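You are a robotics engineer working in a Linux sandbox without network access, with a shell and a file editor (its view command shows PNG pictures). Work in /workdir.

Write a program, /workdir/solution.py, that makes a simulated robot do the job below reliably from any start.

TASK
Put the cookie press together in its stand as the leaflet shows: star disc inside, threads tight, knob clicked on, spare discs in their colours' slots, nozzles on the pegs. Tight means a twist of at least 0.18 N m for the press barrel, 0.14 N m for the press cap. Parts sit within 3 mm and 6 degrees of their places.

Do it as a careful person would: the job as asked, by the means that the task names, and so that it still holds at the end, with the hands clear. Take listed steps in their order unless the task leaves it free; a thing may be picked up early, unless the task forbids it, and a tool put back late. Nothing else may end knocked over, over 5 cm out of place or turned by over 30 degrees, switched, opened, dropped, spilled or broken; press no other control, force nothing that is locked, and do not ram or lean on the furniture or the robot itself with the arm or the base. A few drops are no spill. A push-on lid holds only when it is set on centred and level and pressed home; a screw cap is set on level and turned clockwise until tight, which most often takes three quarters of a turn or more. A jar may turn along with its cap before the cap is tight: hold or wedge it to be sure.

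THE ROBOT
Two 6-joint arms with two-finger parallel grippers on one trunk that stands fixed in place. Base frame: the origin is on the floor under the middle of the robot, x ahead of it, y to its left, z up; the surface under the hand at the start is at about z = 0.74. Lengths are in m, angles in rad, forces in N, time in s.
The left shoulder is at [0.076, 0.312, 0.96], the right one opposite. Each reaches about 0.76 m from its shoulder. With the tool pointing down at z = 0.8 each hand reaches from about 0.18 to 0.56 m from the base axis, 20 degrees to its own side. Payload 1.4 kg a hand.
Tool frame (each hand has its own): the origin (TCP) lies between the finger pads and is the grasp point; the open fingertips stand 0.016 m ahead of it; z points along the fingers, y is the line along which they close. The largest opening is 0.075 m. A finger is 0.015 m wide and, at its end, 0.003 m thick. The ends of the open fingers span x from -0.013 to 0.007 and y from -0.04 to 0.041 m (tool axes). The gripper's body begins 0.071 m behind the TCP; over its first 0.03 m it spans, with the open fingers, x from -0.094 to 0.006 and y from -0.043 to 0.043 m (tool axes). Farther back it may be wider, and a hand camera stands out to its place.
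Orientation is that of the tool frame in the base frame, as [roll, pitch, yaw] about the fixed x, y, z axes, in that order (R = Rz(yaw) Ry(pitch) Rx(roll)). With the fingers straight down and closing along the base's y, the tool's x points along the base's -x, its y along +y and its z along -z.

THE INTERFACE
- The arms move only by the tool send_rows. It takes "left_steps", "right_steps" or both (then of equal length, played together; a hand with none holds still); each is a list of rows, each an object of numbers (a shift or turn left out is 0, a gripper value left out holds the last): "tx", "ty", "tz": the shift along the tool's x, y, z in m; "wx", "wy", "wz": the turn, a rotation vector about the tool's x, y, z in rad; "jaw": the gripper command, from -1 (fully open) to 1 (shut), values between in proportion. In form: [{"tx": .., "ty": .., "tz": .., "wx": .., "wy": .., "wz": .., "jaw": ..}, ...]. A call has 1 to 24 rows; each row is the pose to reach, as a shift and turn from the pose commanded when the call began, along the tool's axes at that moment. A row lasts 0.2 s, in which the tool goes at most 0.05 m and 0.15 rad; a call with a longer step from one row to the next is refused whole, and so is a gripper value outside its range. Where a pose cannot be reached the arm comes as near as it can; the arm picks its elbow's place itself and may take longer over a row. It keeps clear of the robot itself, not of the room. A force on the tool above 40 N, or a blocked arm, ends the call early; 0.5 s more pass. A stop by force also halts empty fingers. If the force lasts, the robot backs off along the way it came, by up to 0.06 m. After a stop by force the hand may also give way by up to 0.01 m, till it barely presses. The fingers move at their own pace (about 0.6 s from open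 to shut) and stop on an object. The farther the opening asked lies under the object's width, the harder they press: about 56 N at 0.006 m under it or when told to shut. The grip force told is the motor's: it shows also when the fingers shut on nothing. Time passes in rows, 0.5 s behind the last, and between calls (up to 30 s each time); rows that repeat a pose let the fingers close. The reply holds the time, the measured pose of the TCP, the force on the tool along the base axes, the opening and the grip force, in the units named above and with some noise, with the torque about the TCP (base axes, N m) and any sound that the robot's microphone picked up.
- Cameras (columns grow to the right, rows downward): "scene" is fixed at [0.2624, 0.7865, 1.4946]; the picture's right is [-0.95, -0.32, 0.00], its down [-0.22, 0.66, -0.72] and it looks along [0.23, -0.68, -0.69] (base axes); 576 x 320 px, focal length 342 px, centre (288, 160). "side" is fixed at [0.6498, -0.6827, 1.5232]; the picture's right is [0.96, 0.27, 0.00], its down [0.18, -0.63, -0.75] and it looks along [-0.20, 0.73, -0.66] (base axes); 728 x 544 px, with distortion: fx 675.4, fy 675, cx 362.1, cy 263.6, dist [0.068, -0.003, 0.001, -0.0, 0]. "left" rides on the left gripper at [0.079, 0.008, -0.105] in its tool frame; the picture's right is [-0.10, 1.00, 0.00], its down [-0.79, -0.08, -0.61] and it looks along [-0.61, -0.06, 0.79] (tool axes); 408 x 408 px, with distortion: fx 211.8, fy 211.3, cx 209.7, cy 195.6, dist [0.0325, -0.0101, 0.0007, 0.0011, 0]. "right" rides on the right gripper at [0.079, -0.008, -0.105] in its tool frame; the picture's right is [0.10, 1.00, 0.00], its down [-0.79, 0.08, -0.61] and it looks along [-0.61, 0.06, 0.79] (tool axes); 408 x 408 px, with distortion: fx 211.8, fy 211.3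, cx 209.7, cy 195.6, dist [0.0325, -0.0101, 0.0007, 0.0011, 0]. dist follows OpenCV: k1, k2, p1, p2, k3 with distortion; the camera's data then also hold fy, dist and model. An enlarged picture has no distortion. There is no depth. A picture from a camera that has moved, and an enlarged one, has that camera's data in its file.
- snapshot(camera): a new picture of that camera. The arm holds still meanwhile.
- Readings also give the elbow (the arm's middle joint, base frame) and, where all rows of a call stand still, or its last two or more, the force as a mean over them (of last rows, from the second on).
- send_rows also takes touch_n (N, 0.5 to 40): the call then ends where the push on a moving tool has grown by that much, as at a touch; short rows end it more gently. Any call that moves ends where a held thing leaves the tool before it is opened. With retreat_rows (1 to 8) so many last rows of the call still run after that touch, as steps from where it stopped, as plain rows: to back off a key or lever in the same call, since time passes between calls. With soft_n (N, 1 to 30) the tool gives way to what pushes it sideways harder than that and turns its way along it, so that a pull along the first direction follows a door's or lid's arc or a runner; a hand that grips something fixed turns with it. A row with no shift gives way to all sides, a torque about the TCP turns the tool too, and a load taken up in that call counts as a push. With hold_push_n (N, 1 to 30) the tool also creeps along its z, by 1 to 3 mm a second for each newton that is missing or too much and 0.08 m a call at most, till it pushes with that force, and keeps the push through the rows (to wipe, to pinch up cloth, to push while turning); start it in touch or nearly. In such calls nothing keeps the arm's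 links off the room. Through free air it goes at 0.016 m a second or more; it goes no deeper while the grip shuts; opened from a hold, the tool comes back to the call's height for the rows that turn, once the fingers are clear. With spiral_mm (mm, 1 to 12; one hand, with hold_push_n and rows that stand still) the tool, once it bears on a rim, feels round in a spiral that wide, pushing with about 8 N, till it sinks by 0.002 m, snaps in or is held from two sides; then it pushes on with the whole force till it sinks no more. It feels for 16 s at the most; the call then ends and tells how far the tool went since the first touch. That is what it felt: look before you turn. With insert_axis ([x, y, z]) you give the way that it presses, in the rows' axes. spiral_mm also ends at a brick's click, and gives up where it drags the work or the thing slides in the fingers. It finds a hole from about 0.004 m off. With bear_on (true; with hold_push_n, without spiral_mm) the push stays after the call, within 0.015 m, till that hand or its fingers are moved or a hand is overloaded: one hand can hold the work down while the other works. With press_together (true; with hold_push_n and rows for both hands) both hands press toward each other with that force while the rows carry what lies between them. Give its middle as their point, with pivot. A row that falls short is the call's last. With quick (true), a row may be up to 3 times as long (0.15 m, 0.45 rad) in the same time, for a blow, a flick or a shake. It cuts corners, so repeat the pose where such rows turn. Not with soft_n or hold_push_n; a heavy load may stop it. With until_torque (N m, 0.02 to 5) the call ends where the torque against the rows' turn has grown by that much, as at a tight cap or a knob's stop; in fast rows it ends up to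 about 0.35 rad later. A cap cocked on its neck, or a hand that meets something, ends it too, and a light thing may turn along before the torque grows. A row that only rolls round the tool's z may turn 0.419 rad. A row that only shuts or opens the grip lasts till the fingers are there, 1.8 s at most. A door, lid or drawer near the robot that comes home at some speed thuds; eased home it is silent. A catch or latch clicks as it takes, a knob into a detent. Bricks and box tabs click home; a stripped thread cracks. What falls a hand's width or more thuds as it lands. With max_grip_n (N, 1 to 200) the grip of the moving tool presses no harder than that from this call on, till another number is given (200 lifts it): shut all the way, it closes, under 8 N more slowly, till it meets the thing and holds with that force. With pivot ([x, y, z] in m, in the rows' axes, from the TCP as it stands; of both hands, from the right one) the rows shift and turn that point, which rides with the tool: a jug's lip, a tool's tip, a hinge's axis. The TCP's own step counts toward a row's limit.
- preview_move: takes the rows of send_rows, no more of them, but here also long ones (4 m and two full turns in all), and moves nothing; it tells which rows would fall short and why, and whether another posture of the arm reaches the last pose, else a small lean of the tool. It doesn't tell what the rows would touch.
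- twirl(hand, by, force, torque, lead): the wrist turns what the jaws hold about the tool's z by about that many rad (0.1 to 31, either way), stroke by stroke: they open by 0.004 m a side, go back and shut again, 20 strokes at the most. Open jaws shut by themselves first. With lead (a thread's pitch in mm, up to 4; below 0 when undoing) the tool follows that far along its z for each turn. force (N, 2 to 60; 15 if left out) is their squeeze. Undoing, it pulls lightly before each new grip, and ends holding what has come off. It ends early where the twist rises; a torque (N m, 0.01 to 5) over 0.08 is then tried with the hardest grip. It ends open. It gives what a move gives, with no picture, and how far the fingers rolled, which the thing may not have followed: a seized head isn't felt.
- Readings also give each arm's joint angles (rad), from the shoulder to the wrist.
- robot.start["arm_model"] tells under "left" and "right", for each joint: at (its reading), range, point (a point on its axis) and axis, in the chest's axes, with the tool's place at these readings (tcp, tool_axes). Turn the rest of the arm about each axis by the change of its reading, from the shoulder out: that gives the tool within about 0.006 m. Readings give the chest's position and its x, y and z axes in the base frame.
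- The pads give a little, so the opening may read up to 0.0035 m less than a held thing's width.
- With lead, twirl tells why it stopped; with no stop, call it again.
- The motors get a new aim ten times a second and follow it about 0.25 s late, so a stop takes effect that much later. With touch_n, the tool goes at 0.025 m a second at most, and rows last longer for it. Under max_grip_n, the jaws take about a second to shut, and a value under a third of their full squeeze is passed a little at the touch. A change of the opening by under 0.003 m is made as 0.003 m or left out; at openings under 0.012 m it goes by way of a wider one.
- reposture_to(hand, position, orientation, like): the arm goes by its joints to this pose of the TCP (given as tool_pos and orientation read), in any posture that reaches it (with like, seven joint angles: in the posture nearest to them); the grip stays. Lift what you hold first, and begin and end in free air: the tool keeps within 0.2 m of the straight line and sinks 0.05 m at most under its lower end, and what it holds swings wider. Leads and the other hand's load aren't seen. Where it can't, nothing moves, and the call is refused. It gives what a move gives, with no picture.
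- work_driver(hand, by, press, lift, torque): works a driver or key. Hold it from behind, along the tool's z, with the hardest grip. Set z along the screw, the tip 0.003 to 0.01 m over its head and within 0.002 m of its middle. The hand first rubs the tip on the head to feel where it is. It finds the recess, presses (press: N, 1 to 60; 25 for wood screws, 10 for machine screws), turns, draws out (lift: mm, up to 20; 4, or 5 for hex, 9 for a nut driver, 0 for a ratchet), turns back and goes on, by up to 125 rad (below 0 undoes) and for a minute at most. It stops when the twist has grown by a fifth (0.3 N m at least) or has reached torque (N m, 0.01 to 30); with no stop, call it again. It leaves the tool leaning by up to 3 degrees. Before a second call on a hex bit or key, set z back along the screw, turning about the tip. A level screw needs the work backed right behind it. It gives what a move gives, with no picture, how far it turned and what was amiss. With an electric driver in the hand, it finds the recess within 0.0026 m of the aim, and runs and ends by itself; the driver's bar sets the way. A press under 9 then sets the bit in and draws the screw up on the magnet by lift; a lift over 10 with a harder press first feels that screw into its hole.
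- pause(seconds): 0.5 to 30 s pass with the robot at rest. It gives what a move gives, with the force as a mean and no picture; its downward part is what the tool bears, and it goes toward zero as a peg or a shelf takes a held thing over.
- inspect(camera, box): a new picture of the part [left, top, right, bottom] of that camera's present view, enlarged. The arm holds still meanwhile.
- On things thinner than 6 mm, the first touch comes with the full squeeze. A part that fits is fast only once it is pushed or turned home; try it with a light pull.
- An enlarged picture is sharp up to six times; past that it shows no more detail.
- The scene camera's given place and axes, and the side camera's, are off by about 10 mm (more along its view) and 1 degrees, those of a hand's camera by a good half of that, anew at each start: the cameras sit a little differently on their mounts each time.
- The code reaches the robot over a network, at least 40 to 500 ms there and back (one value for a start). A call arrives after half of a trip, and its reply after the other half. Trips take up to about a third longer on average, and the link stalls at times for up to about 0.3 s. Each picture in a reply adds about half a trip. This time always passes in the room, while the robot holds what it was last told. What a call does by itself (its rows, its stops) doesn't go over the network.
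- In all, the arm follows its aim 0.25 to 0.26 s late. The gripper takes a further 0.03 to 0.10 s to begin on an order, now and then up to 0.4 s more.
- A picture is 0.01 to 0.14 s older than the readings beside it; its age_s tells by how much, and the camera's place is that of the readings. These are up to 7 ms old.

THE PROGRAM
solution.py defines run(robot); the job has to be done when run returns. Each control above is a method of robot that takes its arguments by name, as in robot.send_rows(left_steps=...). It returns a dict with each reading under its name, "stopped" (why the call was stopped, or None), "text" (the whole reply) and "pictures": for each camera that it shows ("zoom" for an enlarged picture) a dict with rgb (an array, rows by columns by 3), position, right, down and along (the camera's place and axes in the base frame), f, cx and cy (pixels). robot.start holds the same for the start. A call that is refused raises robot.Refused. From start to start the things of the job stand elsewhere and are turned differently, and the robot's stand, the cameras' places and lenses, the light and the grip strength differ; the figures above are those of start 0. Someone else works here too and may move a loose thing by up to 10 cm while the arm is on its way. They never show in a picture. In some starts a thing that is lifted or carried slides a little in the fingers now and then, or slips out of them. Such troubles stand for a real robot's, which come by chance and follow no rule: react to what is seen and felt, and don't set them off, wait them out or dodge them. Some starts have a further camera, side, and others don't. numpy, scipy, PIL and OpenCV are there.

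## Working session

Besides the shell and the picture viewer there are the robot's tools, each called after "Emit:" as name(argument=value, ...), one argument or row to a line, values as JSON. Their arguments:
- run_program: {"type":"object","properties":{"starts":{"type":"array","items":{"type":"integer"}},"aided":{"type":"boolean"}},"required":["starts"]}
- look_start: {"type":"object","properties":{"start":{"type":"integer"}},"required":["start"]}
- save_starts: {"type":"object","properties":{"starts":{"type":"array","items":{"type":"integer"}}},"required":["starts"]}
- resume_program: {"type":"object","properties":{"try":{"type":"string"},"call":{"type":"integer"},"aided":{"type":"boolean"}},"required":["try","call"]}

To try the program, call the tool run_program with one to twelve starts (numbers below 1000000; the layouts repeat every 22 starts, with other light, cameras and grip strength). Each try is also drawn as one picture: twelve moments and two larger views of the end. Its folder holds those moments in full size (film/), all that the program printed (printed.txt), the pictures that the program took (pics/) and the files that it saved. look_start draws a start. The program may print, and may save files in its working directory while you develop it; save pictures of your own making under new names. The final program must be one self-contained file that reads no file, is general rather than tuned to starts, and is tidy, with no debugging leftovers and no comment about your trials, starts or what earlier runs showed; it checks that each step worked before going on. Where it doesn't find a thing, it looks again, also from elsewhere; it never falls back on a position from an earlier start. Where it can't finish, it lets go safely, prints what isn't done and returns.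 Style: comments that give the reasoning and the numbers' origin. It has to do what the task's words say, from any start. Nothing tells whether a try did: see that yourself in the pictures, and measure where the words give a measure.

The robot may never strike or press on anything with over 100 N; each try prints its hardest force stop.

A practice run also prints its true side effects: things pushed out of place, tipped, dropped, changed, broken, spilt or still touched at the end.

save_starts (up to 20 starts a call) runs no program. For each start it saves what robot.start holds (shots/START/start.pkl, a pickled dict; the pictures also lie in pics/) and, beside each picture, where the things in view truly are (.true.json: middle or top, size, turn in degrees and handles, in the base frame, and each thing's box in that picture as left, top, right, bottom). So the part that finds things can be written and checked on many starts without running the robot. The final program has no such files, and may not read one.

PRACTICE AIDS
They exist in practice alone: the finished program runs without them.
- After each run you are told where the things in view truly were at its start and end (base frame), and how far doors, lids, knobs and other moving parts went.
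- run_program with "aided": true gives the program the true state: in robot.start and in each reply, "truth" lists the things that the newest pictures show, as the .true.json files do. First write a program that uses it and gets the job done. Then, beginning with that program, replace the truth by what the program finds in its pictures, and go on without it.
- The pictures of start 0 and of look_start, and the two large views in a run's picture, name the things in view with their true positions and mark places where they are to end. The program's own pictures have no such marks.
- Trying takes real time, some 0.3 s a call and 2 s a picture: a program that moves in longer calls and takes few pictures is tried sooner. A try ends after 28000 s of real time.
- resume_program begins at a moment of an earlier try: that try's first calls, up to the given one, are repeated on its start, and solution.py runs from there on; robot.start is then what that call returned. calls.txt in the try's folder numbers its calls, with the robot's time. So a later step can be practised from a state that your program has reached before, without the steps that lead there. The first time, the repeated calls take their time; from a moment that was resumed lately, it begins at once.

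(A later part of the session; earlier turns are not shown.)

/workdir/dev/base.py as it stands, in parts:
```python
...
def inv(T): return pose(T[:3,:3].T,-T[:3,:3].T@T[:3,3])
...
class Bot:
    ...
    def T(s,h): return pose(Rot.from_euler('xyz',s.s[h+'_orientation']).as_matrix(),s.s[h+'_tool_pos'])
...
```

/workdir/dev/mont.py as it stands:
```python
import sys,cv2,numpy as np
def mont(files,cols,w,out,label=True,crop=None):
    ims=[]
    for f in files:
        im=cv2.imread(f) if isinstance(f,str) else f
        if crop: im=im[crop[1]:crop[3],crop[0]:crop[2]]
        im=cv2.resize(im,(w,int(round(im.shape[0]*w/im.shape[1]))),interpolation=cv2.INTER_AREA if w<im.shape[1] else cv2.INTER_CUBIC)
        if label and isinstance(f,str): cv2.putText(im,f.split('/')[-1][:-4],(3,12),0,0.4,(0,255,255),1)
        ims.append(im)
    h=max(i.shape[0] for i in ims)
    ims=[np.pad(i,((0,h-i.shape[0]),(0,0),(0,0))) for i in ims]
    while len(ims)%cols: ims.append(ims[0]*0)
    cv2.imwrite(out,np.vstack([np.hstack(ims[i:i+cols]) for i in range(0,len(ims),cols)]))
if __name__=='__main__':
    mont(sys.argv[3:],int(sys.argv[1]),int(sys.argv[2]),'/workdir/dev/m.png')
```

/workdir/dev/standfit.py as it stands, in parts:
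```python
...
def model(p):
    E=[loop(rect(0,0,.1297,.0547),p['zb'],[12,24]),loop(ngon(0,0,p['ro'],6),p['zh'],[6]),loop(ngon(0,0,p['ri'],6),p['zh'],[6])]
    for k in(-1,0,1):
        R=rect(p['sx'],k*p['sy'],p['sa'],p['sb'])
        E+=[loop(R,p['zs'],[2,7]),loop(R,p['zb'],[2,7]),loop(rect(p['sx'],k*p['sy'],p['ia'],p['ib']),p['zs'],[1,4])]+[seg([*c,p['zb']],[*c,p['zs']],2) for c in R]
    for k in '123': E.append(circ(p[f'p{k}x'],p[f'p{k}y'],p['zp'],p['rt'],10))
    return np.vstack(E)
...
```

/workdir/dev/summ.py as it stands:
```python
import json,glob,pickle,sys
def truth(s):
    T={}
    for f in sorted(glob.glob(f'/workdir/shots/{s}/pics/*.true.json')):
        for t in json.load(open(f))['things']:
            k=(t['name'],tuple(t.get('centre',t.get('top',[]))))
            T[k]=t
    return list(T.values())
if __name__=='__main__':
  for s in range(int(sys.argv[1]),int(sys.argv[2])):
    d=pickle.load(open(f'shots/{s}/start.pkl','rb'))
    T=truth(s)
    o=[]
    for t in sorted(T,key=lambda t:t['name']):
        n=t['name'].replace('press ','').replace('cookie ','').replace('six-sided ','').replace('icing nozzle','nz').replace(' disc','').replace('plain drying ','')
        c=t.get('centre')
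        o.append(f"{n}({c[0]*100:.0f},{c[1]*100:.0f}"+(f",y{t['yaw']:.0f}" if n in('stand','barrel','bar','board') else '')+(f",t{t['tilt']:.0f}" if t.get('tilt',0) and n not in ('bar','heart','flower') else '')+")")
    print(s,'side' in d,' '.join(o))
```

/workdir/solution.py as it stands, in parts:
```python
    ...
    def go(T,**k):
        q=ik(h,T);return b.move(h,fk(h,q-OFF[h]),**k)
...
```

```bash
mkdir -p /workdir/src; cd /workdir/src
cat > 00_head.py <<'E'
"""Put the cookie press together in its stand, in the order of the leaflet."""
import itertools
from dataclasses import dataclass
from functools import cached_property

import cv2
import numpy as np
from scipy.optimize import least_squares
from scipy.sparse.csgraph import dijkstra
from scipy.spatial import ConvexHull
from scipy.spatial.transform import Rotation

MM = 1e-3
DEG = np.pi / 180
TABLE = 0.74  # height of the table top, from the robot's description
UP = np.array([0.0, 0.0, 1.0])


class Setback(Exception):
    """A step did not work out; it may be worth another go."""


# --------------------------------------------------------------------------
# Poses. All are 4x4 matrices, and all helpers also take stacks of them.
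# --------------------------------------------------------------------------

def unit(v):
    return v / np.maximum(np.linalg.norm(v, axis=-1, keepdims=True), 1e-12)


def dot(a, b):
    return np.einsum("...i,...i", a, b)


def shift(x=0.0, y=0.0, z=0.0):
    pose = np.tile(np.eye(4), np.broadcast(x, y, z).shape + (1, 1))
    pose[..., 0, 3], pose[..., 1, 3], pose[..., 2, 3] = x, y, z
    return pose


def plane_turn(i, j, angle):
    pose = np.tile(np.eye(4), np.shape(angle) + (1, 1))
    pose[..., i, i] = pose[..., j, j] = np.cos(angle)
    pose[..., j, i] = np.sin(angle)
    pose[..., i, j] = -np.sin(angle)
    return pose


def rx(angle):
    return plane_turn(1, 2, angle)


def ry(angle):
    return plane_turn(2, 0, angle)


def rz(angle):
    return plane_turn(0, 1, angle)


def inverse(pose):
    return np.linalg.inv(pose)


def rotate(pose, vectors):
    return vectors @ np.swapaxes(pose[..., :3, :3], -1, -2)


def carry(pose, points):
    """Points given in a pose's frame, in the frame that the pose is in."""
    points = np.asarray(points, float)
    origin = pose[..., :3, 3] if points.ndim == 1 else pose[..., None, :3, 3]
    return rotate(pose, points) + origin


def nudge(pose, step):
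    """The pose shifted by step[:3] and turned about its origin by step[3:]."""
    step = np.asarray(step, float)
    turn = Rotation.from_rotvec(step[..., 3:]).as_matrix()
    moved = np.broadcast_to(pose, np.broadcast_shapes(pose.shape, turn.shape[:-2] + (4, 4))).copy()
    moved[..., :3, :3] = turn @ pose[..., :3, :3]
    moved[..., :3, 3] += step[..., :3]
    return moved


def step_between(start, end):
    """The step that nudges one pose onto another."""
    turn = Rotation.from_matrix(end[..., :3, :3] @ np.swapaxes(start[..., :3, :3], -1, -2))
    return np.concatenate([end[..., :3, 3] - start[..., :3, 3], turn.as_rotvec()], axis=-1)


def swing(a, b):
    """Rotation vector of the shortest turn from direction a to direction b."""
    axis = np.cross(a, b)
    return unit(axis) * np.arctan2(np.linalg.norm(axis, axis=-1), dot(a, b))[..., None]


def angle_between(a, b):
    return np.arccos(np.clip(dot(unit(a), unit(b)), -1, 1))


def heading(pose):
    return np.arctan2(pose[..., 1, 0], pose[..., 0, 0])


def spread(across, height, tilt, spin):
    """Standard deviations of a pose, from millimetres and degrees."""
    return np.array([across * MM, across * MM, height * MM, tilt * DEG, tilt * DEG, spin * DEG])


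E
cat > 10_shapes.py <<'E'
# --------------------------------------------------------------------------
# Shapes: edges to match in pictures, convex solids that hide and obstruct.
# The builders take millimetres and degrees.
# --------------------------------------------------------------------------

class Solid:
    """A convex body; one can see through it along a bore about its z axis."""

    def __init__(self, corners, bore=0.0):
        hull = ConvexHull(np.asarray(corners, float) * MM)
        self.corners = hull.points[hull.vertices]
        self.faces = hull.points[hull.simplices]
        self.planes = np.unique(hull.equations.round(6), axis=0)
        self.middle = (self.corners.min(0) + self.corners.max(0)) / 2
        self.radius = np.linalg.norm(self.corners - self.middle, axis=1).max()
        self.bore = bore * MM

    def distance(self, points):
        """Signed distance; off a corner it errs on the near, safe side."""
        return (self.planes[:, :3] @ points.T + self.planes[:, 3:]).max(0)

    def hides(self, eye, points):
        # Shrunk by 0.6 mm, so that a body does not hide its own rounded edges.
        outside = self.planes[:, :3] @ eye + self.planes[:, 3] + 0.6 * MM
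        rate = (points - eye) @ self.planes[:, :3].T + 1e-12
        enter = np.where(rate < 0, -outside / rate, 0).max(1).clip(0, 1)
        leave = np.where(rate > 0, -outside / rate, 1).min(1).clip(0, 1)
        hidden = enter < leave
        if self.bore:
            off_axis = [np.hypot(*(eye + (points - eye) * t[:, None]).T[:2]) for t in (enter, leave)]
            hidden &= np.maximum(*off_axis) > self.bore + 0.6 * MM
        return hidden

    def skin(self, pitch):
        """Points all over the surface, about a pitch apart."""
        points = []
        for a, b, c in self.faces:
            n = int(2 * max(map(np.linalg.norm, (a - b, b - c, c - a))) / pitch) + 1
            i, j = np.triu_indices(n + 1)
            points.append(a + np.outer(i / n, b - a) + np.outer(1 - j / n, c - a))
        points = np.vstack(points)
        # In each cell keep the point on the most faces, so the edges survive.
        faces = (np.abs(points @ self.planes[:, :3].T + self.planes[:, 3]) < 1e-5).sum(1)
        points = points[np.argsort(-faces, kind="stable")]
        _, first = np.unique((points / pitch).round(), axis=0, return_index=True)
        return np.unique(np.vstack([self.corners, points[first]]).round(6), axis=0)


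def polygon(radius, sides, x=0.0, y=0.0):
    angles = np.arange(sides) * 2 * np.pi / sides
    return np.c_[x + radius * np.cos(angles), y + radius * np.sin(angles)]


def rectangle(length, width, x=0.0, y=0.0):
    return np.array([(-1, -1), (1, -1), (1, 1), (-1, 1)]) * (length / 2, width / 2) + (x, y)


def prism(outline, low, high, bore=0.0):
    return Solid([(*corner, z) for corner in outline for z in (low, high)], bore)


def turned(profile, bore=0.0, x=0.0, y=0.0):
    """A solid of revolution from (radius, height) pairs."""
    return Solid([(*corner, z) for r, z in profile for corner in polygon(r, 16, x, y)], bore)


def edge_rows(points, along, face_a, face_b, fillet=0.0):
    """Rows of: the fillet's centre, the edge's direction, both normals, fillet."""
    points, along, face_a, face_b = np.broadcast_arrays(points, along, face_a, face_b)
    centres = points - fillet * (face_a + face_b) / (1 + dot(face_a, face_b))[:, None]
    return np.c_[centres * MM, along, face_a, face_b, np.full(len(points), fillet * MM)]


def level_edges(points, outward, z, faces, fillet):
    """`faces` are the slopes of the two normals: 0 is outward, 90 is up."""
    outward = np.c_[outward, np.zeros(len(points))]
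    a, b = (outward * np.cos(slope * DEG) + UP * np.sin(slope * DEG) for slope in faces)
    return edge_rows(np.c_[points, np.full(len(points), z)], np.cross(UP, outward), a, b, fillet)


def strew(a, b, pitch):
    a, b = np.asarray(a, float), np.asarray(b, float)
    count = max(1, round(np.linalg.norm(b - a) / pitch))
    return a + np.outer((np.arange(count) + 0.7) / (count + 0.4), b - a)


def rim(outline, z, faces, fillet=0.0, pitch=5.0):
    rows = []
    for a, b in zip(outline, np.roll(outline, -1, axis=0)):
        points = strew(a, b, pitch)
        outward = np.tile(unit(b - a)[::-1] * (1, -1), (len(points), 1))
        rows.append(level_edges(points, outward, z, faces, fillet))
    return np.vstack(rows)


def circle(radius, z, faces, fillet=0.0, count=36, x=0.0, y=0.0):
    return level_edges(polygon(radius, count, x, y), polygon(1, count), z, faces, fillet)


def uprights(outline, low, high, fillet=0.0, pitch=5.0):
    outward = np.c_[unit(np.roll(outline, -1, axis=0) - outline)[:, ::-1] * (1, -1), np.zeros(len(outline))]
    return np.vstack([
        edge_rows(strew((*corner, low), (*corner, high), pitch), UP, outward[i - 1], outward[i], fillet)
        for i, corner in enumerate(outline)])


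def flank(low, high, pitch=3.5, x=0.0, y=0.0):
    """A cone between two (radius, height) pairs; its outline depends on the eye."""
    points = strew(low, high, pitch)
    normal = unit(np.subtract(high, low))[::-1] * (1, -1)
    return np.c_[points * MM, np.tile([*normal, x * MM, y * MM], (len(points), 1))]


TOP, BOTTOM, FOOT = (0, 90), (-90, 0), (0, 0)  # the faces that meet in an edge
ON_TOP, UNDERNEATH = (90, 90), (-90, -90)


class Shape:
    def __init__(self, solids, edges=(), flanks=()):
        self.solids = solids
        self.edges = np.vstack([np.zeros((0, 13)), *edges])
        self.flanks = np.vstack([np.zeros((0, 6)), *flanks])
        self.corners = np.vstack([solid.corners for solid in solids])
        self.middle = (self.corners.min(0) + self.corners.max(0)) / 2
        self.radius = np.linalg.norm(self.corners - self.middle, axis=1).max()

    @cached_property
    def skin(self):
        return np.vstack([solid.skin(np.clip(solid.radius / 3.5, 5 * MM, 25 * MM)) for solid in self.solids])

    def outline(self, eye):
        """Points and directions of the edges that are turned toward an eye."""
        centre, along, a, b, fillet = np.split(self.edges, [3, 6, 9, 12], axis=1)
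        sight = unit(eye - centre)
        sees_a, sees_b = dot(a, sight) > 0.03, dot(b, sight) > 0.03
        grazing = unit(np.cross(along, sight))
        grazing *= np.sign(dot(grazing, a + b))[:, None]
        both = sees_a & sees_b
        points = centre + fillet * np.where(both[:, None], unit(a + b), grazing)
        # A well rounded edge shows only where it is the silhouette.
        shown = (sees_a | sees_b) & ~(both & (fillet[:, 0] > 2 * MM))
        points, directions = [points[shown]], [along[shown]]

        r, z, out, up, x, y = self.flanks.T
        cosine = (out * r - up * (eye[2] - z)) / (out * np.hypot(eye[0] - x, eye[1] - y) + 1e-9)
        for side in (-1, 1):
            angle = np.arctan2(eye[1] - y, eye[0] - x) + side * np.arccos(cosine.clip(-1, 1))
            cos, sin = np.cos(angle), np.sin(angle)
            points.append(np.c_[x + r * cos, y + r * sin, z][np.abs(cosine) < 1])
            directions.append(np.c_[-up * cos, -up * sin, out][np.abs(cosine) < 1])
        return np.vstack(points), np.vstack(directions)


@dataclass(eq=False)
class Thing:
    name: str
    shape: Shape
    pose: np.ndarray

    def at(self, pose):
        return Thing(self.name, self.shape, pose)

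    @property
    def middle(self):
        return carry(self.pose, self.shape.middle)

    @property
    def axis(self):
        return self.pose[:3, 2]

    @property
    def corners(self):
        return carry(self.pose, self.shape.corners)

    def hides(self, eye, points):
        back = inverse(self.pose)
        eye, points = carry(back, eye), carry(back, points)
        rays = unit(points - eye)
        hidden = np.zeros(len(points), bool)
        for solid in self.shape.solids:
            to_middle = solid.middle - eye
            near = to_middle @ to_middle - (rays @ to_middle).clip(0) ** 2 < solid.radius ** 2
            if near.any():
                hidden[near] |= solid.hides(eye, points[near])
        return hidden

    def distance(self, points, limit):
        """Signed distance of points from the thing, cut off at a limit."""
        result = np.full(len(points), limit)
        offset = points - self.middle
        close = np.flatnonzero(dot(offset, offset) < (self.shape.radius + limit) ** 2)
        local = carry(inverse(self.pose), points[close])
        for solid in self.shape.solids if len(close) else ():
            inside = ((local > solid.corners.min(0) - limit) & (local < solid.corners.max(0) + limit)).all(1)
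            if inside.any():
                result[close[inside]] = np.minimum(result[close[inside]], solid.distance(local[inside]))
        return result


E
cat > 15_parts.py <<'E'
# --------------------------------------------------------------------------
# The things of the job, measured in enlarged pictures. A part's z axis points
# up when it is assembled, and its origin is at the middle of its lower end.
# --------------------------------------------------------------------------

DECK = 18.0  # top of the stand's plate
PEGS = [(-60, -24), (-105, -24), (-85, 26)]
SLOT_X, SLOT_YS = 88.0, (33, 0, -33)


def stand_shape():
    plate, wall = rectangle(260, 110), polygon(41, 6)
    solids = [prism(plate, 0, DECK), prism(wall, DECK - 2, 26, bore=32)]
    edges = [rim(plate, DECK, TOP, 1.5, 10), rim(plate, 0.5, FOOT, pitch=20),
             rim(wall, 26, TOP), rim(wall, DECK, FOOT, pitch=10), rim(polygon(36, 6), 26, ON_TOP)]
    flanks = []
    for y in SLOT_YS:
        holder = rectangle(55.6, 10.4, SLOT_X, y)
        solids.append(prism(holder, DECK - 2, 32))
        edges += [rim(holder, 32, TOP, pitch=7), rim(holder, DECK, FOOT, pitch=7), uprights(holder, DECK, 32)]
    for x, y in PEGS:
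        solids.append(turned([(9, DECK - 2), (9, 27), (5.5, 32)], x=x, y=y))
        edges.append(circle(5.5, 32, ON_TOP, count=12, x=x, y=y))
    return Shape(solids, edges, flanks)


STAND = stand_shape()


E
cat > 20_vision.py <<'E'
# --------------------------------------------------------------------------
# Matching shapes to pictures. The metal parts mirror the wood, so their
# colours say little; their edges, with their directions, say a lot.
# --------------------------------------------------------------------------

DIRECTIONS = 12  # edge directions told apart in the coarse search


class View:
    """An enlarged (so undistorted) picture, with the camera's pose."""

    def __init__(self, picture, pose, blockers=()):
        self.rgb = np.ascontiguousarray(picture["rgb"], np.uint8)
        self.focal = picture["f"]
        self.centre = np.array([picture["cx"], picture["cy"]]) - 0.5  # to array indices
        self.size = np.array(self.rgb.shape[1::-1])
        self.pose = pose
        self.blockers = list(blockers)  # the robot's links at that moment

    @property
    def eye(self):
        return self.pose[:3, 3]

    @cached_property
    def tones(self):
        """Log colours: a step in them is a contrast, whatever the light."""
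        return np.log(cv2.GaussianBlur(self.rgb.astype(np.float32), (0, 0), 0.8) + 25)

    @cached_property
    def slopes(self):
        """Gradient of the channel that changes most, and the grain's share of it."""
        tones = cv2.GaussianBlur(self.tones, (0, 0), 0.7)
        gx, gy = (cv2.Sobel(tones, -1, *order) / 8 for order in ((1, 0), (0, 1)))
        best = (gx ** 2 + gy ** 2).argmax(2)[..., None]
        gx, gy = (np.take_along_axis(g, best, 2)[..., 0] for g in (gx, gy))
        return gx, gy, max(float(np.median(np.hypot(gx, gy))), 0.003)

    @cached_property
    def edge_distances(self):
        """For each direction, the distance in pixels to the next such edge."""
        gx, gy, grain = self.slopes
        scaled = [(g / grain * 100).clip(-30000, 30000).astype(np.int16) for g in (gx, gy)]
        edges = cv2.Canny(*scaled, 250, 450, L2gradient=True) > 0
        sector = np.arctan2(gx, -gy) / np.pi * DIRECTIONS
        maps = []
        for k in range(DIRECTIONS):
            off = np.abs((sector - k + DIRECTIONS / 2) % DIRECTIONS - DIRECTIONS / 2)
            maps.append(cv2.distanceTransform(np.uint8(~(edges & (off < 1.2))), cv2.DIST_L2, 3))
        return np.minimum(maps, 200)

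    def project(self, points):
        local = (points - self.eye) @ self.pose[:3, :3]
        return local[..., :2] / np.maximum(local[..., 2:], 1e-3) * self.focal + self.centre

    def ray(self, pixels):
        flat = (np.asarray(pixels, float) - self.centre) / self.focal
        return rotate(self.pose, np.concatenate([flat, np.ones_like(flat[..., :1])], axis=-1))

    def drop(self, pixels, height):
        """Where the rays through pixels reach a height."""
        ray = self.ray(pixels)
        return self.eye + ray * (height - self.eye[2]) / np.minimum(ray[..., 2:], -1e-3)

    def frames(self, points, border=3):
        pixels = self.project(points)
        return ((pixels > border) & (pixels < self.size - 1 - border)).all(-1)

    def shows(self, points, things=()):
        shown = self.frames(points)
        for thing in (*things, *self.blockers):
            if shown.any():
                shown[shown] = ~thing.hides(self.eye, points[shown])
        return shown

    def scale(self, point):
        """Pixels per metre at a point."""
        return self.focal / max((point - self.eye) @ self.pose[:3, 2], 0.02)

    def sample(self, pixels):
        pixels = pixels.astype(np.float32)
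        return cv2.remap(self.tones, pixels[..., 0], pixels[..., 1], cv2.INTER_LINEAR,
                         borderMode=cv2.BORDER_REPLICATE)

    def colours(self, points):
        return np.exp(self.sample(self.project(points)[None])[0]) - 25

    def nearness(self, pixels, sectors, reach):
        """1 on an edge of the right direction, falling to 0 at `reach` pixels."""
        x = (pixels[..., 0] + 0.5).astype(np.int32).clip(0, self.size[0] - 1)
        y = (pixels[..., 1] + 0.5).astype(np.int32).clip(0, self.size[1] - 1)
        return (1 - (self.edge_distances[sectors, y, x] / np.float32(reach)) ** 2).clip(0)


class Trace:
    """The visible edges of a thing in one view, and how they move with it."""

    def __init__(self, view, thing, others=()):
        points, along = thing.shape.outline(carry(inverse(thing.pose), view.eye))
        points, along = carry(thing.pose, points), rotate(thing.pose, along)
        shown = view.shows(points, [thing, *others])
        points, along = points[shown], along[shown]
        self.view, self.count, self.points = view, len(points), points
        self.share = shown.mean() if len(shown) else 0.0
        self.scale = view.scale(thing.middle)
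        self.pixels = view.project(points)
        self.along = unit(view.project(points + 1e-5 * along) - self.pixels)
        self.across = self.along[:, ::-1] * (1, -1)
        angles = np.arctan2(self.along[:, 1], self.along[:, 0])
        self.sectors = np.round(angles / np.pi * DIRECTIONS).astype(int) % DIRECTIONS
        moves = [*np.eye(3), *(np.cross(axis, points - thing.middle) for axis in np.eye(3))]
        self.rates = np.stack([(view.project(points + 1e-6 * move) - self.pixels) * 1e6 for move in moves], -1)

    def offsets(self, reach):
        """Pixels across each edge to the likeliest step in the picture, or NaN."""
        steps = np.arange(-np.ceil(reach) - 1.5, np.ceil(reach) + 1.6, 0.5)
        line = self.pixels[:, None] + self.across[:, None] * steps[:, None]
        before, on, after = (self.view.sample(line + k * self.along[:, None]) for k in (-1.5, 0, 1.5))
        tones = (before + on + after) / 3
        slope = np.linalg.norm(tones[:, 3:] - tones[:, :-3], axis=2) / 1.5
        sideways = np.linalg.norm((after - before)[:, 1:-2] + (after - before)[:, 2:-1], axis=2) / 6
        steps = steps[2:-3] + 0.25
        left, peak, right = slope[:, :-2], slope[:, 1:-1], slope[:, 2:]
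        is_edge = (peak > left) & (peak >= right) & (peak > 3 * self.view.slopes[2])
        is_edge &= sideways[:, 1:-1] < 0.6 * peak
        merit = is_edge * np.minimum(peak, 0.1) ** 0.5 * np.exp(-1.4 * (steps / reach) ** 2)
        rows, best = np.arange(self.count), merit.argmax(1)
        left, peak, right = left[rows, best], peak[rows, best], right[rows, best]
        found = steps[best] + 0.25 * (left - right) / np.minimum(left - 2 * peak + right, -1e-9)
        return np.where(merit[rows, best] > 0, found, np.nan)


@dataclass
class Match:
    thing: Thing
    score: float  # share of the visible edge points that lie on an edge
    count: int  # visible edge points
    information: np.ndarray  # inverse covariance of a step about the middle


def displaced(thing, step):
    """The thing shifted, and turned about its middle."""
    middle = shift(*thing.shape.middle)
    return thing.at(nudge(thing.pose @ middle, step) @ inverse(middle))


def traces_of(views, thing, others):
    return [trace for trace in (Trace(view, thing, others) for view in views) if trace.count >= 6]


def rough_step(traces, freedom, rounds):
    """Shrinking random search for the step that lays the edges on the picture's."""
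    random = np.random.default_rng(0)
    rates = [(trace.rates @ freedom).astype(np.float32) for trace in traces]
    sway = [np.sqrt((rate ** 2).sum((1, 2)).mean()) for rate in rates]  # pixels
    best, cover = np.zeros((1, freedom.shape[1])), np.eye(freedom.shape[1]) * 1.3
    for k in range(rounds):
        steps = best[random.integers(len(best), size=1200)] + random.normal(size=(1200, len(cover))) @ cover
        steps = np.vstack([best, steps]).astype(np.float32)
        merit = 0
        for trace, rate, pixels in zip(traces, rates, sway):
            moved = trace.pixels.astype(np.float32) + np.tensordot(steps, rate, (1, 2))
            merit = merit + trace.view.nearness(moved, trace.sectors, max(2.5, pixels * 0.6 ** (k + 1))).sum(1)
        merit = merit / sum(trace.count for trace in traces) - 0.004 * dot(steps, steps)
        best = steps[np.argsort(-merit)[:30]]
        cover = 0.6 * np.linalg.cholesky(np.cov(best.T) + 1e-4 * np.eye(len(cover))).T
    return best[:5].mean(0)


def match(views, thing, freedom, others=(), search=True):
    """Fit a thing's pose to pictures.

    `freedom` holds the standard deviations of the pose, or in its columns the
    steps, one standard deviation long, by which the thing may be off.
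    """
    freedom = np.diag(freedom) if np.ndim(freedom) == 1 else freedom
    step = np.zeros(freedom.shape[1])
    nothing = Match(thing, 0.0, 0, np.zeros((6, 6)))
    if search:
        traces = traces_of(views, thing, others)
        if not traces:
            return nothing
        step = rough_step(traces, freedom, 6).astype(float)
    for reach in (6, 4, 2.5, 2):
        traces = traces_of(views, displaced(thing, freedom @ step), others)
        if not traces:
            return nothing
        # The shapes are good to about 0.25 mm, edges are found to 0.6 pixels.
        blur = [np.hypot(0.6, 0.25 * MM * trace.scale) for trace in traces]
        offsets = np.concatenate([t.offsets(reach * max(1, b)) / b for t, b in zip(traces, blur)])
        rates = np.vstack([np.einsum("ni,nij->nj", t.across, t.rates) / b for t, b in zip(traces, blur)])
        found = np.isfinite(offsets)
        offsets, rates, start = offsets[found], rates[found], step
        lever = rates @ freedom
        for width in reach * np.array([0.8, 0.6, 0.45, 0.45, 0.45]):
            misfit = offsets - lever @ (step - start)
            # Neighbours along an edge err together, so four count as one.
            weight = 0.25 / (1 + (misfit / width) ** 2) ** 2
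            normal = lever.T * weight @ lever + np.eye(len(step))
            step = step + np.linalg.solve(normal, lever.T @ (weight * misfit) - step)
    score = np.exp(-0.25 * misfit ** 2).sum() / len(found)
    return Match(displaced(thing, freedom @ step), score, len(found), rates.T * weight @ rates)


E
cat > 30_arm.py <<'E'
# --------------------------------------------------------------------------
# The arms.
# --------------------------------------------------------------------------

JOINTS = [0, 1, 3, 4, 5, 6]  # the readings hold a dummy third joint
# Link lengths as in robot.start["arm_model"], with the arm stretched ahead.
SHOULDER, UPPER_ARM, FOREARM, WRIST = 0.02, 0.264, (0.245, 0.06), 0.0741
FLANGE = shift(0.1662, 0, -0.044) @ ry(np.pi / 2)
STIFFNESS = np.array([80.0, 80, 80, 10, 10, 10])  # N m/rad: force read per lag
OPEN = 0.075


def finger_shape(side):
    """A finger about its pad: a 12 mm tip that widens backward and thickens."""
    sections = [(16, -7, 0, 2.5), (-12, -34, 0, 7), (-40, -62, 1, 19), (-54, -96, 2, 27), (-78, -96, 2, 30)]
    rings = [[(x, side * y, z) for x in (6.5, back) for y in (inner, outer)]
             for z, back, inner, outer in sections]
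    return Shape([Solid(a + b) for a, b in zip(rings, rings[1:])])


def finger_outline(width):
    """Both fingers' silhouette as the hand's own camera sees it."""
    corners = np.array([(6, 24, -50), (6, 6.5, -12), (6, 2, 16), (6, 0, 16), (-6, 0, 16), (-45, 1, -24)])
    rows = []
    for side in (-1, 1):
        line = (corners + (0, width / MM / 2, 0)) * (1, side, 1)
        for a, b, count in zip(line, line[1:], (10, 14, 4, 8, 16)):
            points = strew(a, b, np.linalg.norm(b - a) / count)
            rows.append(edge_rows(points, unit(b - a), np.eye(3)[0], np.eye(3)[0]))
    return Shape([prism(rectangle(1, 1), 0, 1)], rows)


FINGERS = {side: finger_shape(side) for side in (-1, 1)}
PALM = Shape([prism(rectangle(102, 92, -45), -96, -68), turned([(31, -205), (31, -96)], x=-44),
              prism(rectangle(24, 36, -85), -115, -96),
              prism(rectangle(90, 26, 30), -127, -114),  # the camera's stalk
              Solid([(85 + x, y, -115 + z) for x, z in polygon(21, 8) for y in (-23, 23)])])
WRIST_MOTOR = Shape([turned([(34, 30), (34, 100)], x=74), prism(rectangle(80, 76, 5), -36, 75)])
FOREARM_TUBE = Shape([Solid([(x, y, z + dz) for x, z in ((-30, 0), (60, 60), (245, 60))
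                             for y, dz in polygon(38, 8)])])
UPPER_TUBE = Shape([turned([(45, 0), (45, 300)])])


class Kinematics:
    """Where a hand truly is, given its joint readings.

    The readings are off by a shift and turn of the arm's foot, an offset in
    each joint, the links' sag and a small remainder at the tool. `errors`
    holds these; they are fitted to sightings of the stand.
    """

    DOUBT = np.r_[spread(15, 15, 0.5, 0.5), np.array([1.5, 2, 2, 4, 4, 5]) * DEG,
                  np.full(4, 0.6 * DEG), spread(1, 1, 0.4, 0.4)]

    def __init__(self, model, chest):
        self.foot = shift(*model["point"][0][:2]) @ shift(*chest)
        self.sense = np.sign(model["axis"][0][2])  # the arms mirror each other
        self.limits = np.array(model["range"])[JOINTS]
        self.set_errors(np.zeros(len(self.DOUBT)))

    def set_errors(self, errors):
        self.errors = errors
        self.base = nudge(self.foot, errors[:6]) @ inverse(self.foot)
        self.tip = nudge(np.eye(4), errors[16:])

    def chain(self, q):
        """Frames of the upper arm, forearm, wrist and tool, as they are read."""
        q = np.moveaxis(q, -1, 0)
        upper = self.foot @ rz(self.sense * q[0]) @ shift(SHOULDER) @ ry(q[1])
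        fore = upper @ shift(z=UPPER_ARM) @ ry(q[2] - np.pi / 2)
        wrist = fore @ shift(FOREARM[0], 0, FOREARM[1]) @ ry(q[3])
        tool = wrist @ shift(WRIST) @ rz(self.sense * (np.pi / 2 - q[4])) @ rx(self.sense * q[5]) @ FLANGE
        return upper, fore, wrist, tool

    def unchain(self, tool):
        """The readings, elbow up, at which the tool is read at a pose, or NaN."""
        hand = inverse(self.foot) @ tool @ inverse(FLANGE)
        x, y, z = np.moveaxis(hand[..., :3, 3], -1, 0)
        slew = np.arctan2(y, x)
        hand = rz(-slew) @ hand
        pitch = np.arctan2(-hand[..., 2, 0], hand[..., 0, 0])
        out, up = np.hypot(x, y) - SHOULDER - WRIST * np.cos(pitch), z + WRIST * np.sin(pitch)
        forearm = np.hypot(*FOREARM)
        cosine = (out ** 2 + up ** 2 - UPPER_ARM ** 2 - forearm ** 2) / (2 * UPPER_ARM * forearm)
        bend = np.arccos(np.where(np.abs(cosine) < 1, cosine, np.nan))
        shoulder = np.arctan2(out, up) - np.arctan2(forearm * np.sin(bend), UPPER_ARM + forearm * np.cos(bend))
        elbow = bend + np.arctan2(FOREARM[1], FOREARM[0])
        return np.stack([self.sense * slew, shoulder, elbow, pitch - shoulder - elbow + np.pi / 2,
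                         np.pi / 2 - self.sense * np.arcsin(hand[..., 1, 0].clip(-1, 1)),
                         self.sense * np.arctan2(-hand[..., 1, 2], hand[..., 1, 1])], axis=-1)

    def joint_errors(self, q):
        """Offsets, and sag in proportion to the weight's lever about each joint."""
        fore = q[..., 1] + q[..., 2] - np.pi / 2
        pitch = fore + q[..., 3]
        hand = np.cos(pitch) * (0.6 + 0.4 * np.sin(q[..., 4]))
        elbow = 0.78 * np.cos(fore - 0.24) + 0.22 * hand
        shoulder = np.sin(q[..., 1]) + 0.7 * elbow
        sideways = np.sin(pitch) * np.cos(q[..., 4])
        levers = np.stack([0 * hand, shoulder - 1, elbow - 0.8, hand - 0.4, sideways, 0 * hand], axis=-1)
        return self.errors[6:12] + levers * np.r_[0, self.errors[12:16], 0]

    def links(self, q):
        *arm, tool = (self.base @ frame for frame in self.chain(q + self.joint_errors(q)))
        return *arm, tool @ self.tip

    def tool(self, q):
        return self.links(q)[-1]

    def solve(self, tool):
        """The readings at which the tool truly has a pose, or NaN."""
        true = q = self.unchain(inverse(self.base) @ tool @ inverse(self.tip))
        for _ in range(3):
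            q = true - self.joint_errors(q)
        return q

    def slack(self, q):
        """Angle left to the nearest joint limit or to a stretched elbow."""
        room = np.minimum(q - self.limits[:, 0], self.limits[:, 1] - q).min(-1)
        # The elbow is straight at 0.24 rad; the wrist locks at its fifth joint's ends.
        room = np.minimum(room, np.minimum(q[..., 2] - 0.5, 1.3 - np.abs(q[..., 4] - np.pi / 2)))
        return np.nan_to_num(room, nan=-1.0)

    def jacobian(self, q):
        return step_between(self.tool(q), self.tool(q + 1e-5 * np.eye(6))).T * 1e5


def camera_pose(picture):
    pose = shift(*picture["position"])
    pose[:3, :3] = Rotation.from_matrix(np.c_[picture["right"], picture["down"], picture["along"]]).as_matrix()
    return pose


class Arm:
    """One arm: its readings, its moves and its camera."""

    def __init__(self, robot, side, readings):
        self.robot, self.side, self.readings = robot, side, readings
        self.model = Kinematics(robot.start["arm_model"][side], readings["chest position"])
        self.picture = robot.start["pictures"][side]
        self.mount = inverse(self.read_pose) @ camera_pose(self.picture)
        self.aim = self.q  # the joint angles last commanded
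        self.aim_known = False
        # How far friction keeps each joint behind its aim, going down and up.
        self.lag = np.outer([-1, 1], [0.25, 0.7, 0.6, 0.5, 0.45, 0.4]) * DEG
        self.held = None  # a Thing, its pose in the tool's frame

    def reading(self, name):
        return np.array(self.readings[f"{self.side}_{name}"], float)

    def call(self, control, **arguments):
        reply = getattr(self.robot, control)(**arguments)
        self.readings.update(reply)
        return reply

    @property
    def read_pose(self):
        pose = shift(*self.reading("tool_pos"))
        pose[:3, :3] = Rotation.from_euler("xyz", self.reading("orientation")).as_matrix()
        return pose

    @property
    def q(self):
        """Joint angles; the tool's position is read more finely than they are."""
        coarse = self.reading("joint angles")[JOINTS]
        tools = self.model.chain(coarse + np.vstack([np.zeros(6), 1e-5 * np.eye(6)]))[-1]
        rates = (tools[1:, :3, 3] - tools[0, :3, 3]).T * 1e5
        miss = self.reading("tool_pos") - tools[0, :3, 3]
        return coarse + rates.T @ np.linalg.solve(rates @ rates.T + 0.03 * np.eye(3), miss)

    @property
    def tool(self):
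        return self.model.tool(self.q)

    @property
    def width(self):
        return float(self.reading("gripper_width"))

    @property
    def load(self):
        """The held part, in the base frame."""
        return self.held.at(self.tool @ self.held.pose)

    def body(self, q=None, width=None):
        """The arm's links as things, the fingers first."""
        upper, fore, wrist, tool = self.model.links(self.q if q is None else q)
        width = self.width if width is None else width
        return [*(Thing("finger", FINGERS[side], tool @ shift(y=side * width / 2)) for side in (-1, 1)),
                Thing("palm", PALM, tool), Thing("wrist", WRIST_MOTOR, wrist),
                Thing("forearm", FOREARM_TUBE, fore), Thing("upper arm", UPPER_TUBE, upper)]

    def send(self, aims, width=None, **options):
        """Command one set of joint angles per row. Returns the last reply."""
        for first in range(0, len(aims), 24):
            batch = np.array(aims[first:first + 24])
            poses = inverse(self.model.chain(self.aim)[-1]) @ self.model.chain(batch)[-1]
            rows = [dict(zip(("tx", "ty", "tz", "wx", "wy", "wz"), step))
                    for step in step_between(np.eye(4), poses).tolist()]
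            if width is not None:
                for row in rows:
                    row["jaw"] = float(np.clip(1 - 2 * width / OPEN, -1, 1))
            reply = self.call("send_rows", **{f"{self.side}_steps": rows}, **options)
            self.aim = batch[-1]
            if reply["stopped"]:
                self.aim, self.aim_known = self.q, False
                break
        return reply

    def pin_aim(self):
        """Rows count from the commanded pose, so after a stop set it outright."""
        if not self.aim_known:
            aim = self.q
            pose = self.model.chain(aim)[-1]
            self.call("reposture_to", hand=self.side, position=pose[:3, 3].tolist(),
                      orientation=Rotation.from_matrix(pose[:3, :3]).as_euler("xyz").tolist(),
                      like=np.insert(aim, 2, 0).tolist())
            self.aim, self.aim_known = aim, True

    def paced(self, corners, stride):
        """Rows along a joint path, none longer than `stride` (or 3 rad per metre of it)."""
        fine = np.vstack([corners[:1], *(np.linspace(a, b, 21)[1:] for a, b in zip(corners, corners[1:]))])
        tools = self.model.chain(fine)[-1]
        steps = step_between(tools[:-1], tools[1:])
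        lengths = np.max([np.linalg.norm(steps[:, :3], axis=1), np.linalg.norm(steps[:, 3:], axis=1) / 3,
                          np.abs(np.diff(fine, axis=0)).max(1) / 4], axis=0)
        run = np.r_[0, np.cumsum(lengths + 1e-9)]
        marks = np.linspace(0, run[-1], int(run[-1] / stride) + 2)[1:]
        return np.stack([np.interp(marks, run, joint) for joint in fine.T], axis=1)

    def lag_toward(self, change):
        """The lead that makes each joint move a given way, or rest."""
        share = np.clip(change / (0.03 * DEG), -1, 1)
        return self.lag.mean(0) + share * (self.lag[1] - self.lag[0]) / 2

    def settle(self, goal, tolerance=0.5 * MM, tries=5):
        """Creep onto joint angles, leading each joint by its friction."""
        for _ in range(tries):
            before = self.q
            miss = step_between(self.tool, self.model.tool(goal))
            if np.linalg.norm(miss * (1, 1, 0.6, 0.06, 0.06, 0.06)) < tolerance:
                break
            change = goal - before
            change[np.abs(change) < np.array([0.03, 0.04, 0.04, 0.07, 0.08, 0.15]) * DEG] = 0
            self.send([goal + self.lag_toward(change)] * 2)
            for joint in np.flatnonzero(change):
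                way = int(change[joint] > 0)
                self.lag[way, joint] += 0.7 * (goal - self.q)[joint].clip(-0.4 * DEG, 0.4 * DEG)

    def look(self, points=None, margin=0.0, box=None, others=()):
        """An enlarged picture about some points, or of a box of pixels."""
        whole = View(self.picture, self.tool @ self.mount)
        if box is None:
            pixels = whole.project(points).clip(0, whole.size)
            half = np.ptp(pixels, axis=0).max() / 2 + margin * whole.scale(points.mean(0))
            half = np.clip(half, whole.size[0] / 10, whole.size[0] / 2.2)
            middle = ((pixels.min(0) + pixels.max(0)) / 2).clip(half, whole.size - half)
            box = np.r_[middle - half, middle + half].clip(0, whole.size[0])
        reply = self.robot.inspect(camera=self.side, box=[float(edge) for edge in box])
        return View(reply["pictures"]["zoom"], whole.pose, [*self.body()[:2], self.palm_front(), *others])

    def palm_front(self):
        return Thing("palm", Shape(PALM.solids[:2]), self.tool)


E
cat > ../dev/build.py <<'E'
"""build.py [final | <devmain file>]: concatenate src into solution.py"""
import glob,sys
src=''.join(open(f).read() for f in sorted(glob.glob('/workdir/src/*.py')))
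open('/workdir/dev/lib.py','w').write(src+'\n\ndef note(*a,**k): pass\n')
if len(sys.argv)>1:
    if sys.argv[1]=='final':
        out=''.join(l for l in src.splitlines(True) if not l.strip().startswith('note(')).rstrip()+'\n'
    else:
        out=src+'\n'+open('/workdir/dev/hooks.py').read()+'\n'+open(sys.argv[1]).read()+'\nrun=wrap(run)\n'
    open('/workdir/solution.py','w').write(out)
E
cat > ../dev/hooks.py <<'E'
import pickle, time, traceback
np.set_printoptions(precision=3,suppress=True,linewidth=200)
class _Rec:
    def __init__(s,r):
        s.r=r;s.start=r.start;s.Refused=r.Refused;s.log=[];s.views=[];s.n=0;s.t=r.start.get('t',0);s.truth=r.start.get('truth');s.simreal=0
    def __getattr__(s,name):
        def f(**k):
            s.n+=1;t=time.time();o=getattr(s.r,name)(**k);s.simreal+=time.time()-t;s.t=o.get('t',s.t)
            if o.get('truth'): s.truth=o['truth']
            s.log.append((s.n,name,k,{a:b for a,b in o.items() if a!='pictures'}))
            if name!='inspect':
                ex=[l for l in o['text'].split('\n') if not l.startswith(('t:','left_','right_','chest','left joints allow','right joints allow'))]
                if ex: note('   <<',name,' | '.join(ex))
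            return o
        return f
_R=None;_F=None;_T0=time.time()
def note(*a):
    print(f'[{_R.n} {_R.t:.0f}s]',*[round(float(x),4) if isinstance(x,(float,np.floating)) else x for x in a],file=_F,flush=True)
_look=Arm.look
def _look2(self,*a,**k):
    v=_look(self,*a,**k)
    _R.views.append(dict(n=_R.n,side=self.side,q=self.q,width=self.width,pose=v.pose,mount=self.mount.copy(),errors=self.model.errors.copy(),truth=_R.log[-1][3].get('truth'),held=(self.held.name,self.held.pose.copy()) if self.held else None,readings={a:b for a,b in self.readings.items() if a.startswith(('left_','right_','chest'))}))
    return v
Arm.look=_look2
def wrap(f):
    def g(robot):
        global _R,_F
        _R=_Rec(robot);_F=open('log.txt','w')
        try: f(_R)
        except Exception:
            note(traceback.format_exc());print(traceback.format_exc()[-600:])
        finally:
            note('real',round(time.time()-_T0),'in calls',round(_R.simreal))
            pickle.dump(dict(log=_R.log,views=_R.views,start=robot.start,extra=globals().get('EXTRA')),open('log.pkl','wb'))
    return g
E
cat > ../dev/util.py <<'E'
import sys,os,glob,json,pickle,time
sys.path.insert(0,'/workdir/dev')
os.system('python3 /workdir/dev/build.py')
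import lib
from lib import *
from mont import mont
from summ import truth
np.set_printoptions(precision=3,suppress=True,linewidth=200)
def picture(f):
    c={k:(np.array(v) if isinstance(v,list) else v) for k,v in json.load(open(f[:-4]+'.json')).items()}
    im=cv2.imread(f)[...,::-1]
    if 'dist' in c:
        K=np.array([[c['f'],0,c['cx']-.5],[0,c.get('fy',c['f']),c['cy']-.5],[0,0,1]]);K2=K.copy();K2[1,1]=c['f']
        m=cv2.initUndistortRectifyMap(K,c['dist'].astype(float),None,K2,im.shape[1::-1],cv2.CV_32FC1);im=cv2.remap(im,*m,cv2.INTER_CUBIC,borderMode=cv2.BORDER_REPLICATE)
    c['rgb']=im;return c
def draw(v,things,k=2,others=(),gamma=.8,crop=None):
    im=cv2.resize((255*(v.rgb[...,::-1]/255.)**gamma).astype(np.uint8),None,fx=k,fy=k,interpolation=cv2.INTER_CUBIC)
    for t in things:
        for u in Trace(v,t,[o for o in others if o is not t]).pixels: cv2.circle(im,tuple(np.round(((u+.5)*k-.5)*16).astype(int)),18,(255,0,255),-1,cv2.LINE_AA,4)
    if crop is not None:
        u=(v.project(things[0].middle)*k).astype(int);r=int(crop*v.scale(things[0].middle)*k);im=cv2.getRectSubPix(im,(2*r,2*r),(float(u[0]),float(u[1])))
    return im
def rundir(n): return glob.glob(f'/workdir/runs/{int(n):03d}_*')[0]
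class Fake:
    class Refused(Exception): pass
    def __init__(s,start): s.start=start
class Run:
    def __init__(s,n):
        s.dir=rundir(n);s.__dict__.update(pickle.load(open(s.dir+'/log.pkl','rb')));s.no=int(s.dir.split('start')[-1].split('_')[0])
        s.readings=dict(s.start);s.arms={h:Arm(Fake(s.start),h,s.readings) for h in('left','right')};s.byn={v['n']:v for v in s.views}
    def view(s,r,own=True):
        if not isinstance(r,dict): r=s.byn[r]
        a=s.arms[r['side']];s.readings.update(r['readings'])
        if own: a.model.set_errors(r['errors']);a.mount=r['mount']
        v=View(picture(f"{s.dir}/pics/{r['n']:03d}_zoom.png"),a.tool@a.mount,[*a.body()[:2],a.palm_front()]);v.rec=r;v.arm=a;return v
E
cat > ../dev/t6.py <<'E'
from util import *
log=pickle.load(open('../runs/006_start2/log.pkl','rb'));st=pickle.load(open('../shots/2/start.pkl','rb'))
S=Thing('stand',STAND,shift(.438,.05,.74)@rz(15*DEG));ims=[]
for h in('left','right'):
    rd=dict(st);a=Arm(Fake(st),h,rd)
    for f in sorted(glob.glob(f'../runs/006_start2/pics/*_{h}.png'))[1:]:
        p=picture(f);e=[e for e in log if h in e['pics'] and np.allclose(e['pics'][h]['position'],p['position'])][0];rd.update(e)
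        v=View(p,a.tool@a.mount,[*a.body()[:2],a.palm_front()]);t=time.time()
        m=match([v],S,spread(20,12,4,5));m2=match([v],m.thing,spread(3,3,2,1))
        v.blockers=[];F=Thing('f',finger_outline(a.width),a.tool);m3=match([v],F,spread(5,5,.5,.5))
        print(f[-13:],round(m.score,2),round(m2.score,2),m.count,step_between(S.pose,m2.thing.pose)/spread(1,1,1,1),round(time.time()-t,2),round(m3.score,2),step_between(np.eye(4),inverse(a.tool)@m3.thing.pose)/spread(1,1,1,1))
print(a.model.solve(a.tool)-a.q,[len(b.shape.skin) for b in a.body()])
E
cd ../dev; python3 t6.py
```

```text
/002_left.png 0.76 0.77 263 [-4.933 -8.753  6.26  -0.497 -3.709 -4.15 ] 0.14 0.81 [ 4.171  6.779 -6.717  0.122  0.021 -0.105]
/005_left.png 0.67 0.67 334 [  5.942 -14.486  18.982  -1.311  -4.061  -3.47 ] 0.14 0.77 [ 4.005  6.794 -6.592  0.04   0.032 -0.055]
/007_left.png 0.81 0.82 302 [  4.007 -17.405   7.345  -2.445  -1.727  -4.349] 0.13 0.76 [ 4.134  6.781 -6.754  0.006  0.016 -0.019]
/013_left.png 0.76 0.76 255 [-2.692 -3.477  5.576 -0.935 -5.134 -3.571] 0.13 0.76 [ 4.136  6.797 -6.441  0.13   0.072 -0.07 ]
/016_left.png 0.76 0.76 329 [  9.848 -24.135  18.096  -1.931  -3.134  -4.05 ] 0.14 0.8 [ 4.113  6.802 -6.604 -0.006  0.041 -0.019]
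/018_left.png 0.77 0.76 271 [ 0.87  -8.671  9.336 -0.913 -3.834 -3.581] 0.11 0.83 [ 4.086  6.799 -6.751  0.11   0.048 -0.087]
/021_left.png 0.69 0.69 310 [  4.027 -16.434  24.673  -0.929  -3.686  -3.415] 0.13 0.74 [ 4.047  6.803 -6.76   0.018  0.053 -0.006]
/026_left.png 0.71 0.71 321 [ 5.903 -7.003  9.564 -1.452 -3.811 -3.742] 0.13 0.8 [ 4.063  6.81  -6.723  0.094  0.036 -0.064]
/029_left.png 0.68 0.68 314 [11.759 -8.07  19.607 -0.843 -5.008 -3.242] 0.13 0.82 [ 4.036  6.786 -6.633  0.064  0.044 -0.032]
/031_left.png 0.76 0.76 314 [14.633 -3.944  4.749 -2.194 -4.644 -3.981] 0.13 0.82 [ 4.089  6.804 -6.673  0.043 -0.003 -0.044]
/033_left.png 0.78 0.78 257 [ 0.108 -5.32   6.697 -1.156 -4.619 -3.729] 0.12 0.79 [ 4.216  6.782 -6.73   0.111  0.098 -0.054]
/036_left.png 0.73 0.73 315 [  2.472 -20.307  16.685  -1.793  -2.345  -3.842] 0.13 0.82 [ 4.085  6.799 -6.493  0.083  0.078 -0.128]
/039_left.png 0.67 0.67 327 [11.433 -4.867 15.514 -0.352 -4.318 -3.585] 0.13 0.76 [ 4.049  6.799 -6.875  0.065  0.015 -0.076]
/041_left.png 0.62 0.62 297 [ -8.229 -14.777  14.753  -0.343  -3.437  -2.555] 0.13 0.81 [ 4.063  6.814 -6.734  0.118  0.047 -0.089]
100_right.png 0.58 0.58 297 [ 3.392 22.768 32.758  8.308 -0.977 -5.342] 0.13 0.84 [-2.735  0.844 -2.478 -0.042 -0.096  0.023]
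103_right.png 0.6 0.6 308 [-1.493 15.432 23.903  5.919  0.532 -5.685] 0.13 0.82 [-2.765  0.849 -1.601 -0.021  0.014 -0.013]
105_right.png 0.42 0.56 283 [-2.375 31.798 18.128  7.804 -2.314 -6.034] 0.11 0.86 [-2.851  0.846 -1.973  0.119 -0.095 -0.098]
110_right.png 0.64 0.64 291 [11.546 23.928 15.916  4.768 -2.975 -6.803] 0.13 0.88 [-2.855  0.844 -2.181  0.018 -0.014 -0.041]
113_right.png 0.66 0.66 333 [-2.117 19.518  8.767  2.232 -1.098 -6.475] 0.13 0.9 [-2.716  0.849 -1.989 -0.002 -0.094 -0.071]
116_right.png 0.61 0.61 315 [ 2.25  20.594 15.272  3.89  -0.13  -6.16 ] 0.13 0.87 [-2.702  0.837 -2.095  0.003 -0.064 -0.006]
118_right.png 0.52 0.64 310 [19.79  24.377 14.381  3.06  -1.412 -6.063] 0.13 0.86 [-2.78   0.833 -1.914  0.047 -0.023 -0.063]
124_right.png 0.63 0.64 315 [-5.247 18.094 24.992  7.598  0.002 -5.581] 0.13 0.83 [-2.662  0.888 -2.303 -0.032 -0.065  0.003]
126_right.png 0.77 0.77 299 [-9.143 22.648 10.649  8.176 -3.122 -6.3  ] 0.12 0.82 [-2.693  0.826 -1.695 -0.046 -0.056 -0.003]
129_right.png 0.57 0.57 315 [ 1.713 17.182 26.947  6.834 -0.335 -5.66 ] 0.13 0.84 [-2.813  0.833 -1.688  0.1    0.012 -0.12 ]
131_right.png 0.62 0.63 326 [ 4.066 18.438 14.109  3.103  0.845 -5.787] 0.12 0.88 [-2.771  0.841 -2.088  0.055 -0.026 -0.055]
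133_right.png 0.56 0.56 327 [13.807  8.666 21.069  3.517  0.429 -5.489] 0.13 0.89 [-2.777  0.842 -2.226  0.031 -0.062 -0.04 ]
136_right.png 0.6 0.6 332 [-4.202 23.607 23.019  7.626 -0.108 -5.575] 0.13 0.77 [-2.802  0.839 -1.818  0.116  0.019 -0.07 ]
138_right.png 0.61 0.61 311 [-1.966 21.837 14.207  3.78   0.513 -5.523] 0.12 0.86 [-2.752  0.823 -1.882 -0.033 -0.085 -0.03 ]
[ 0. -0.  0. -0.  0.  0.] [223, 223, 474, 246, 183, 218]
```

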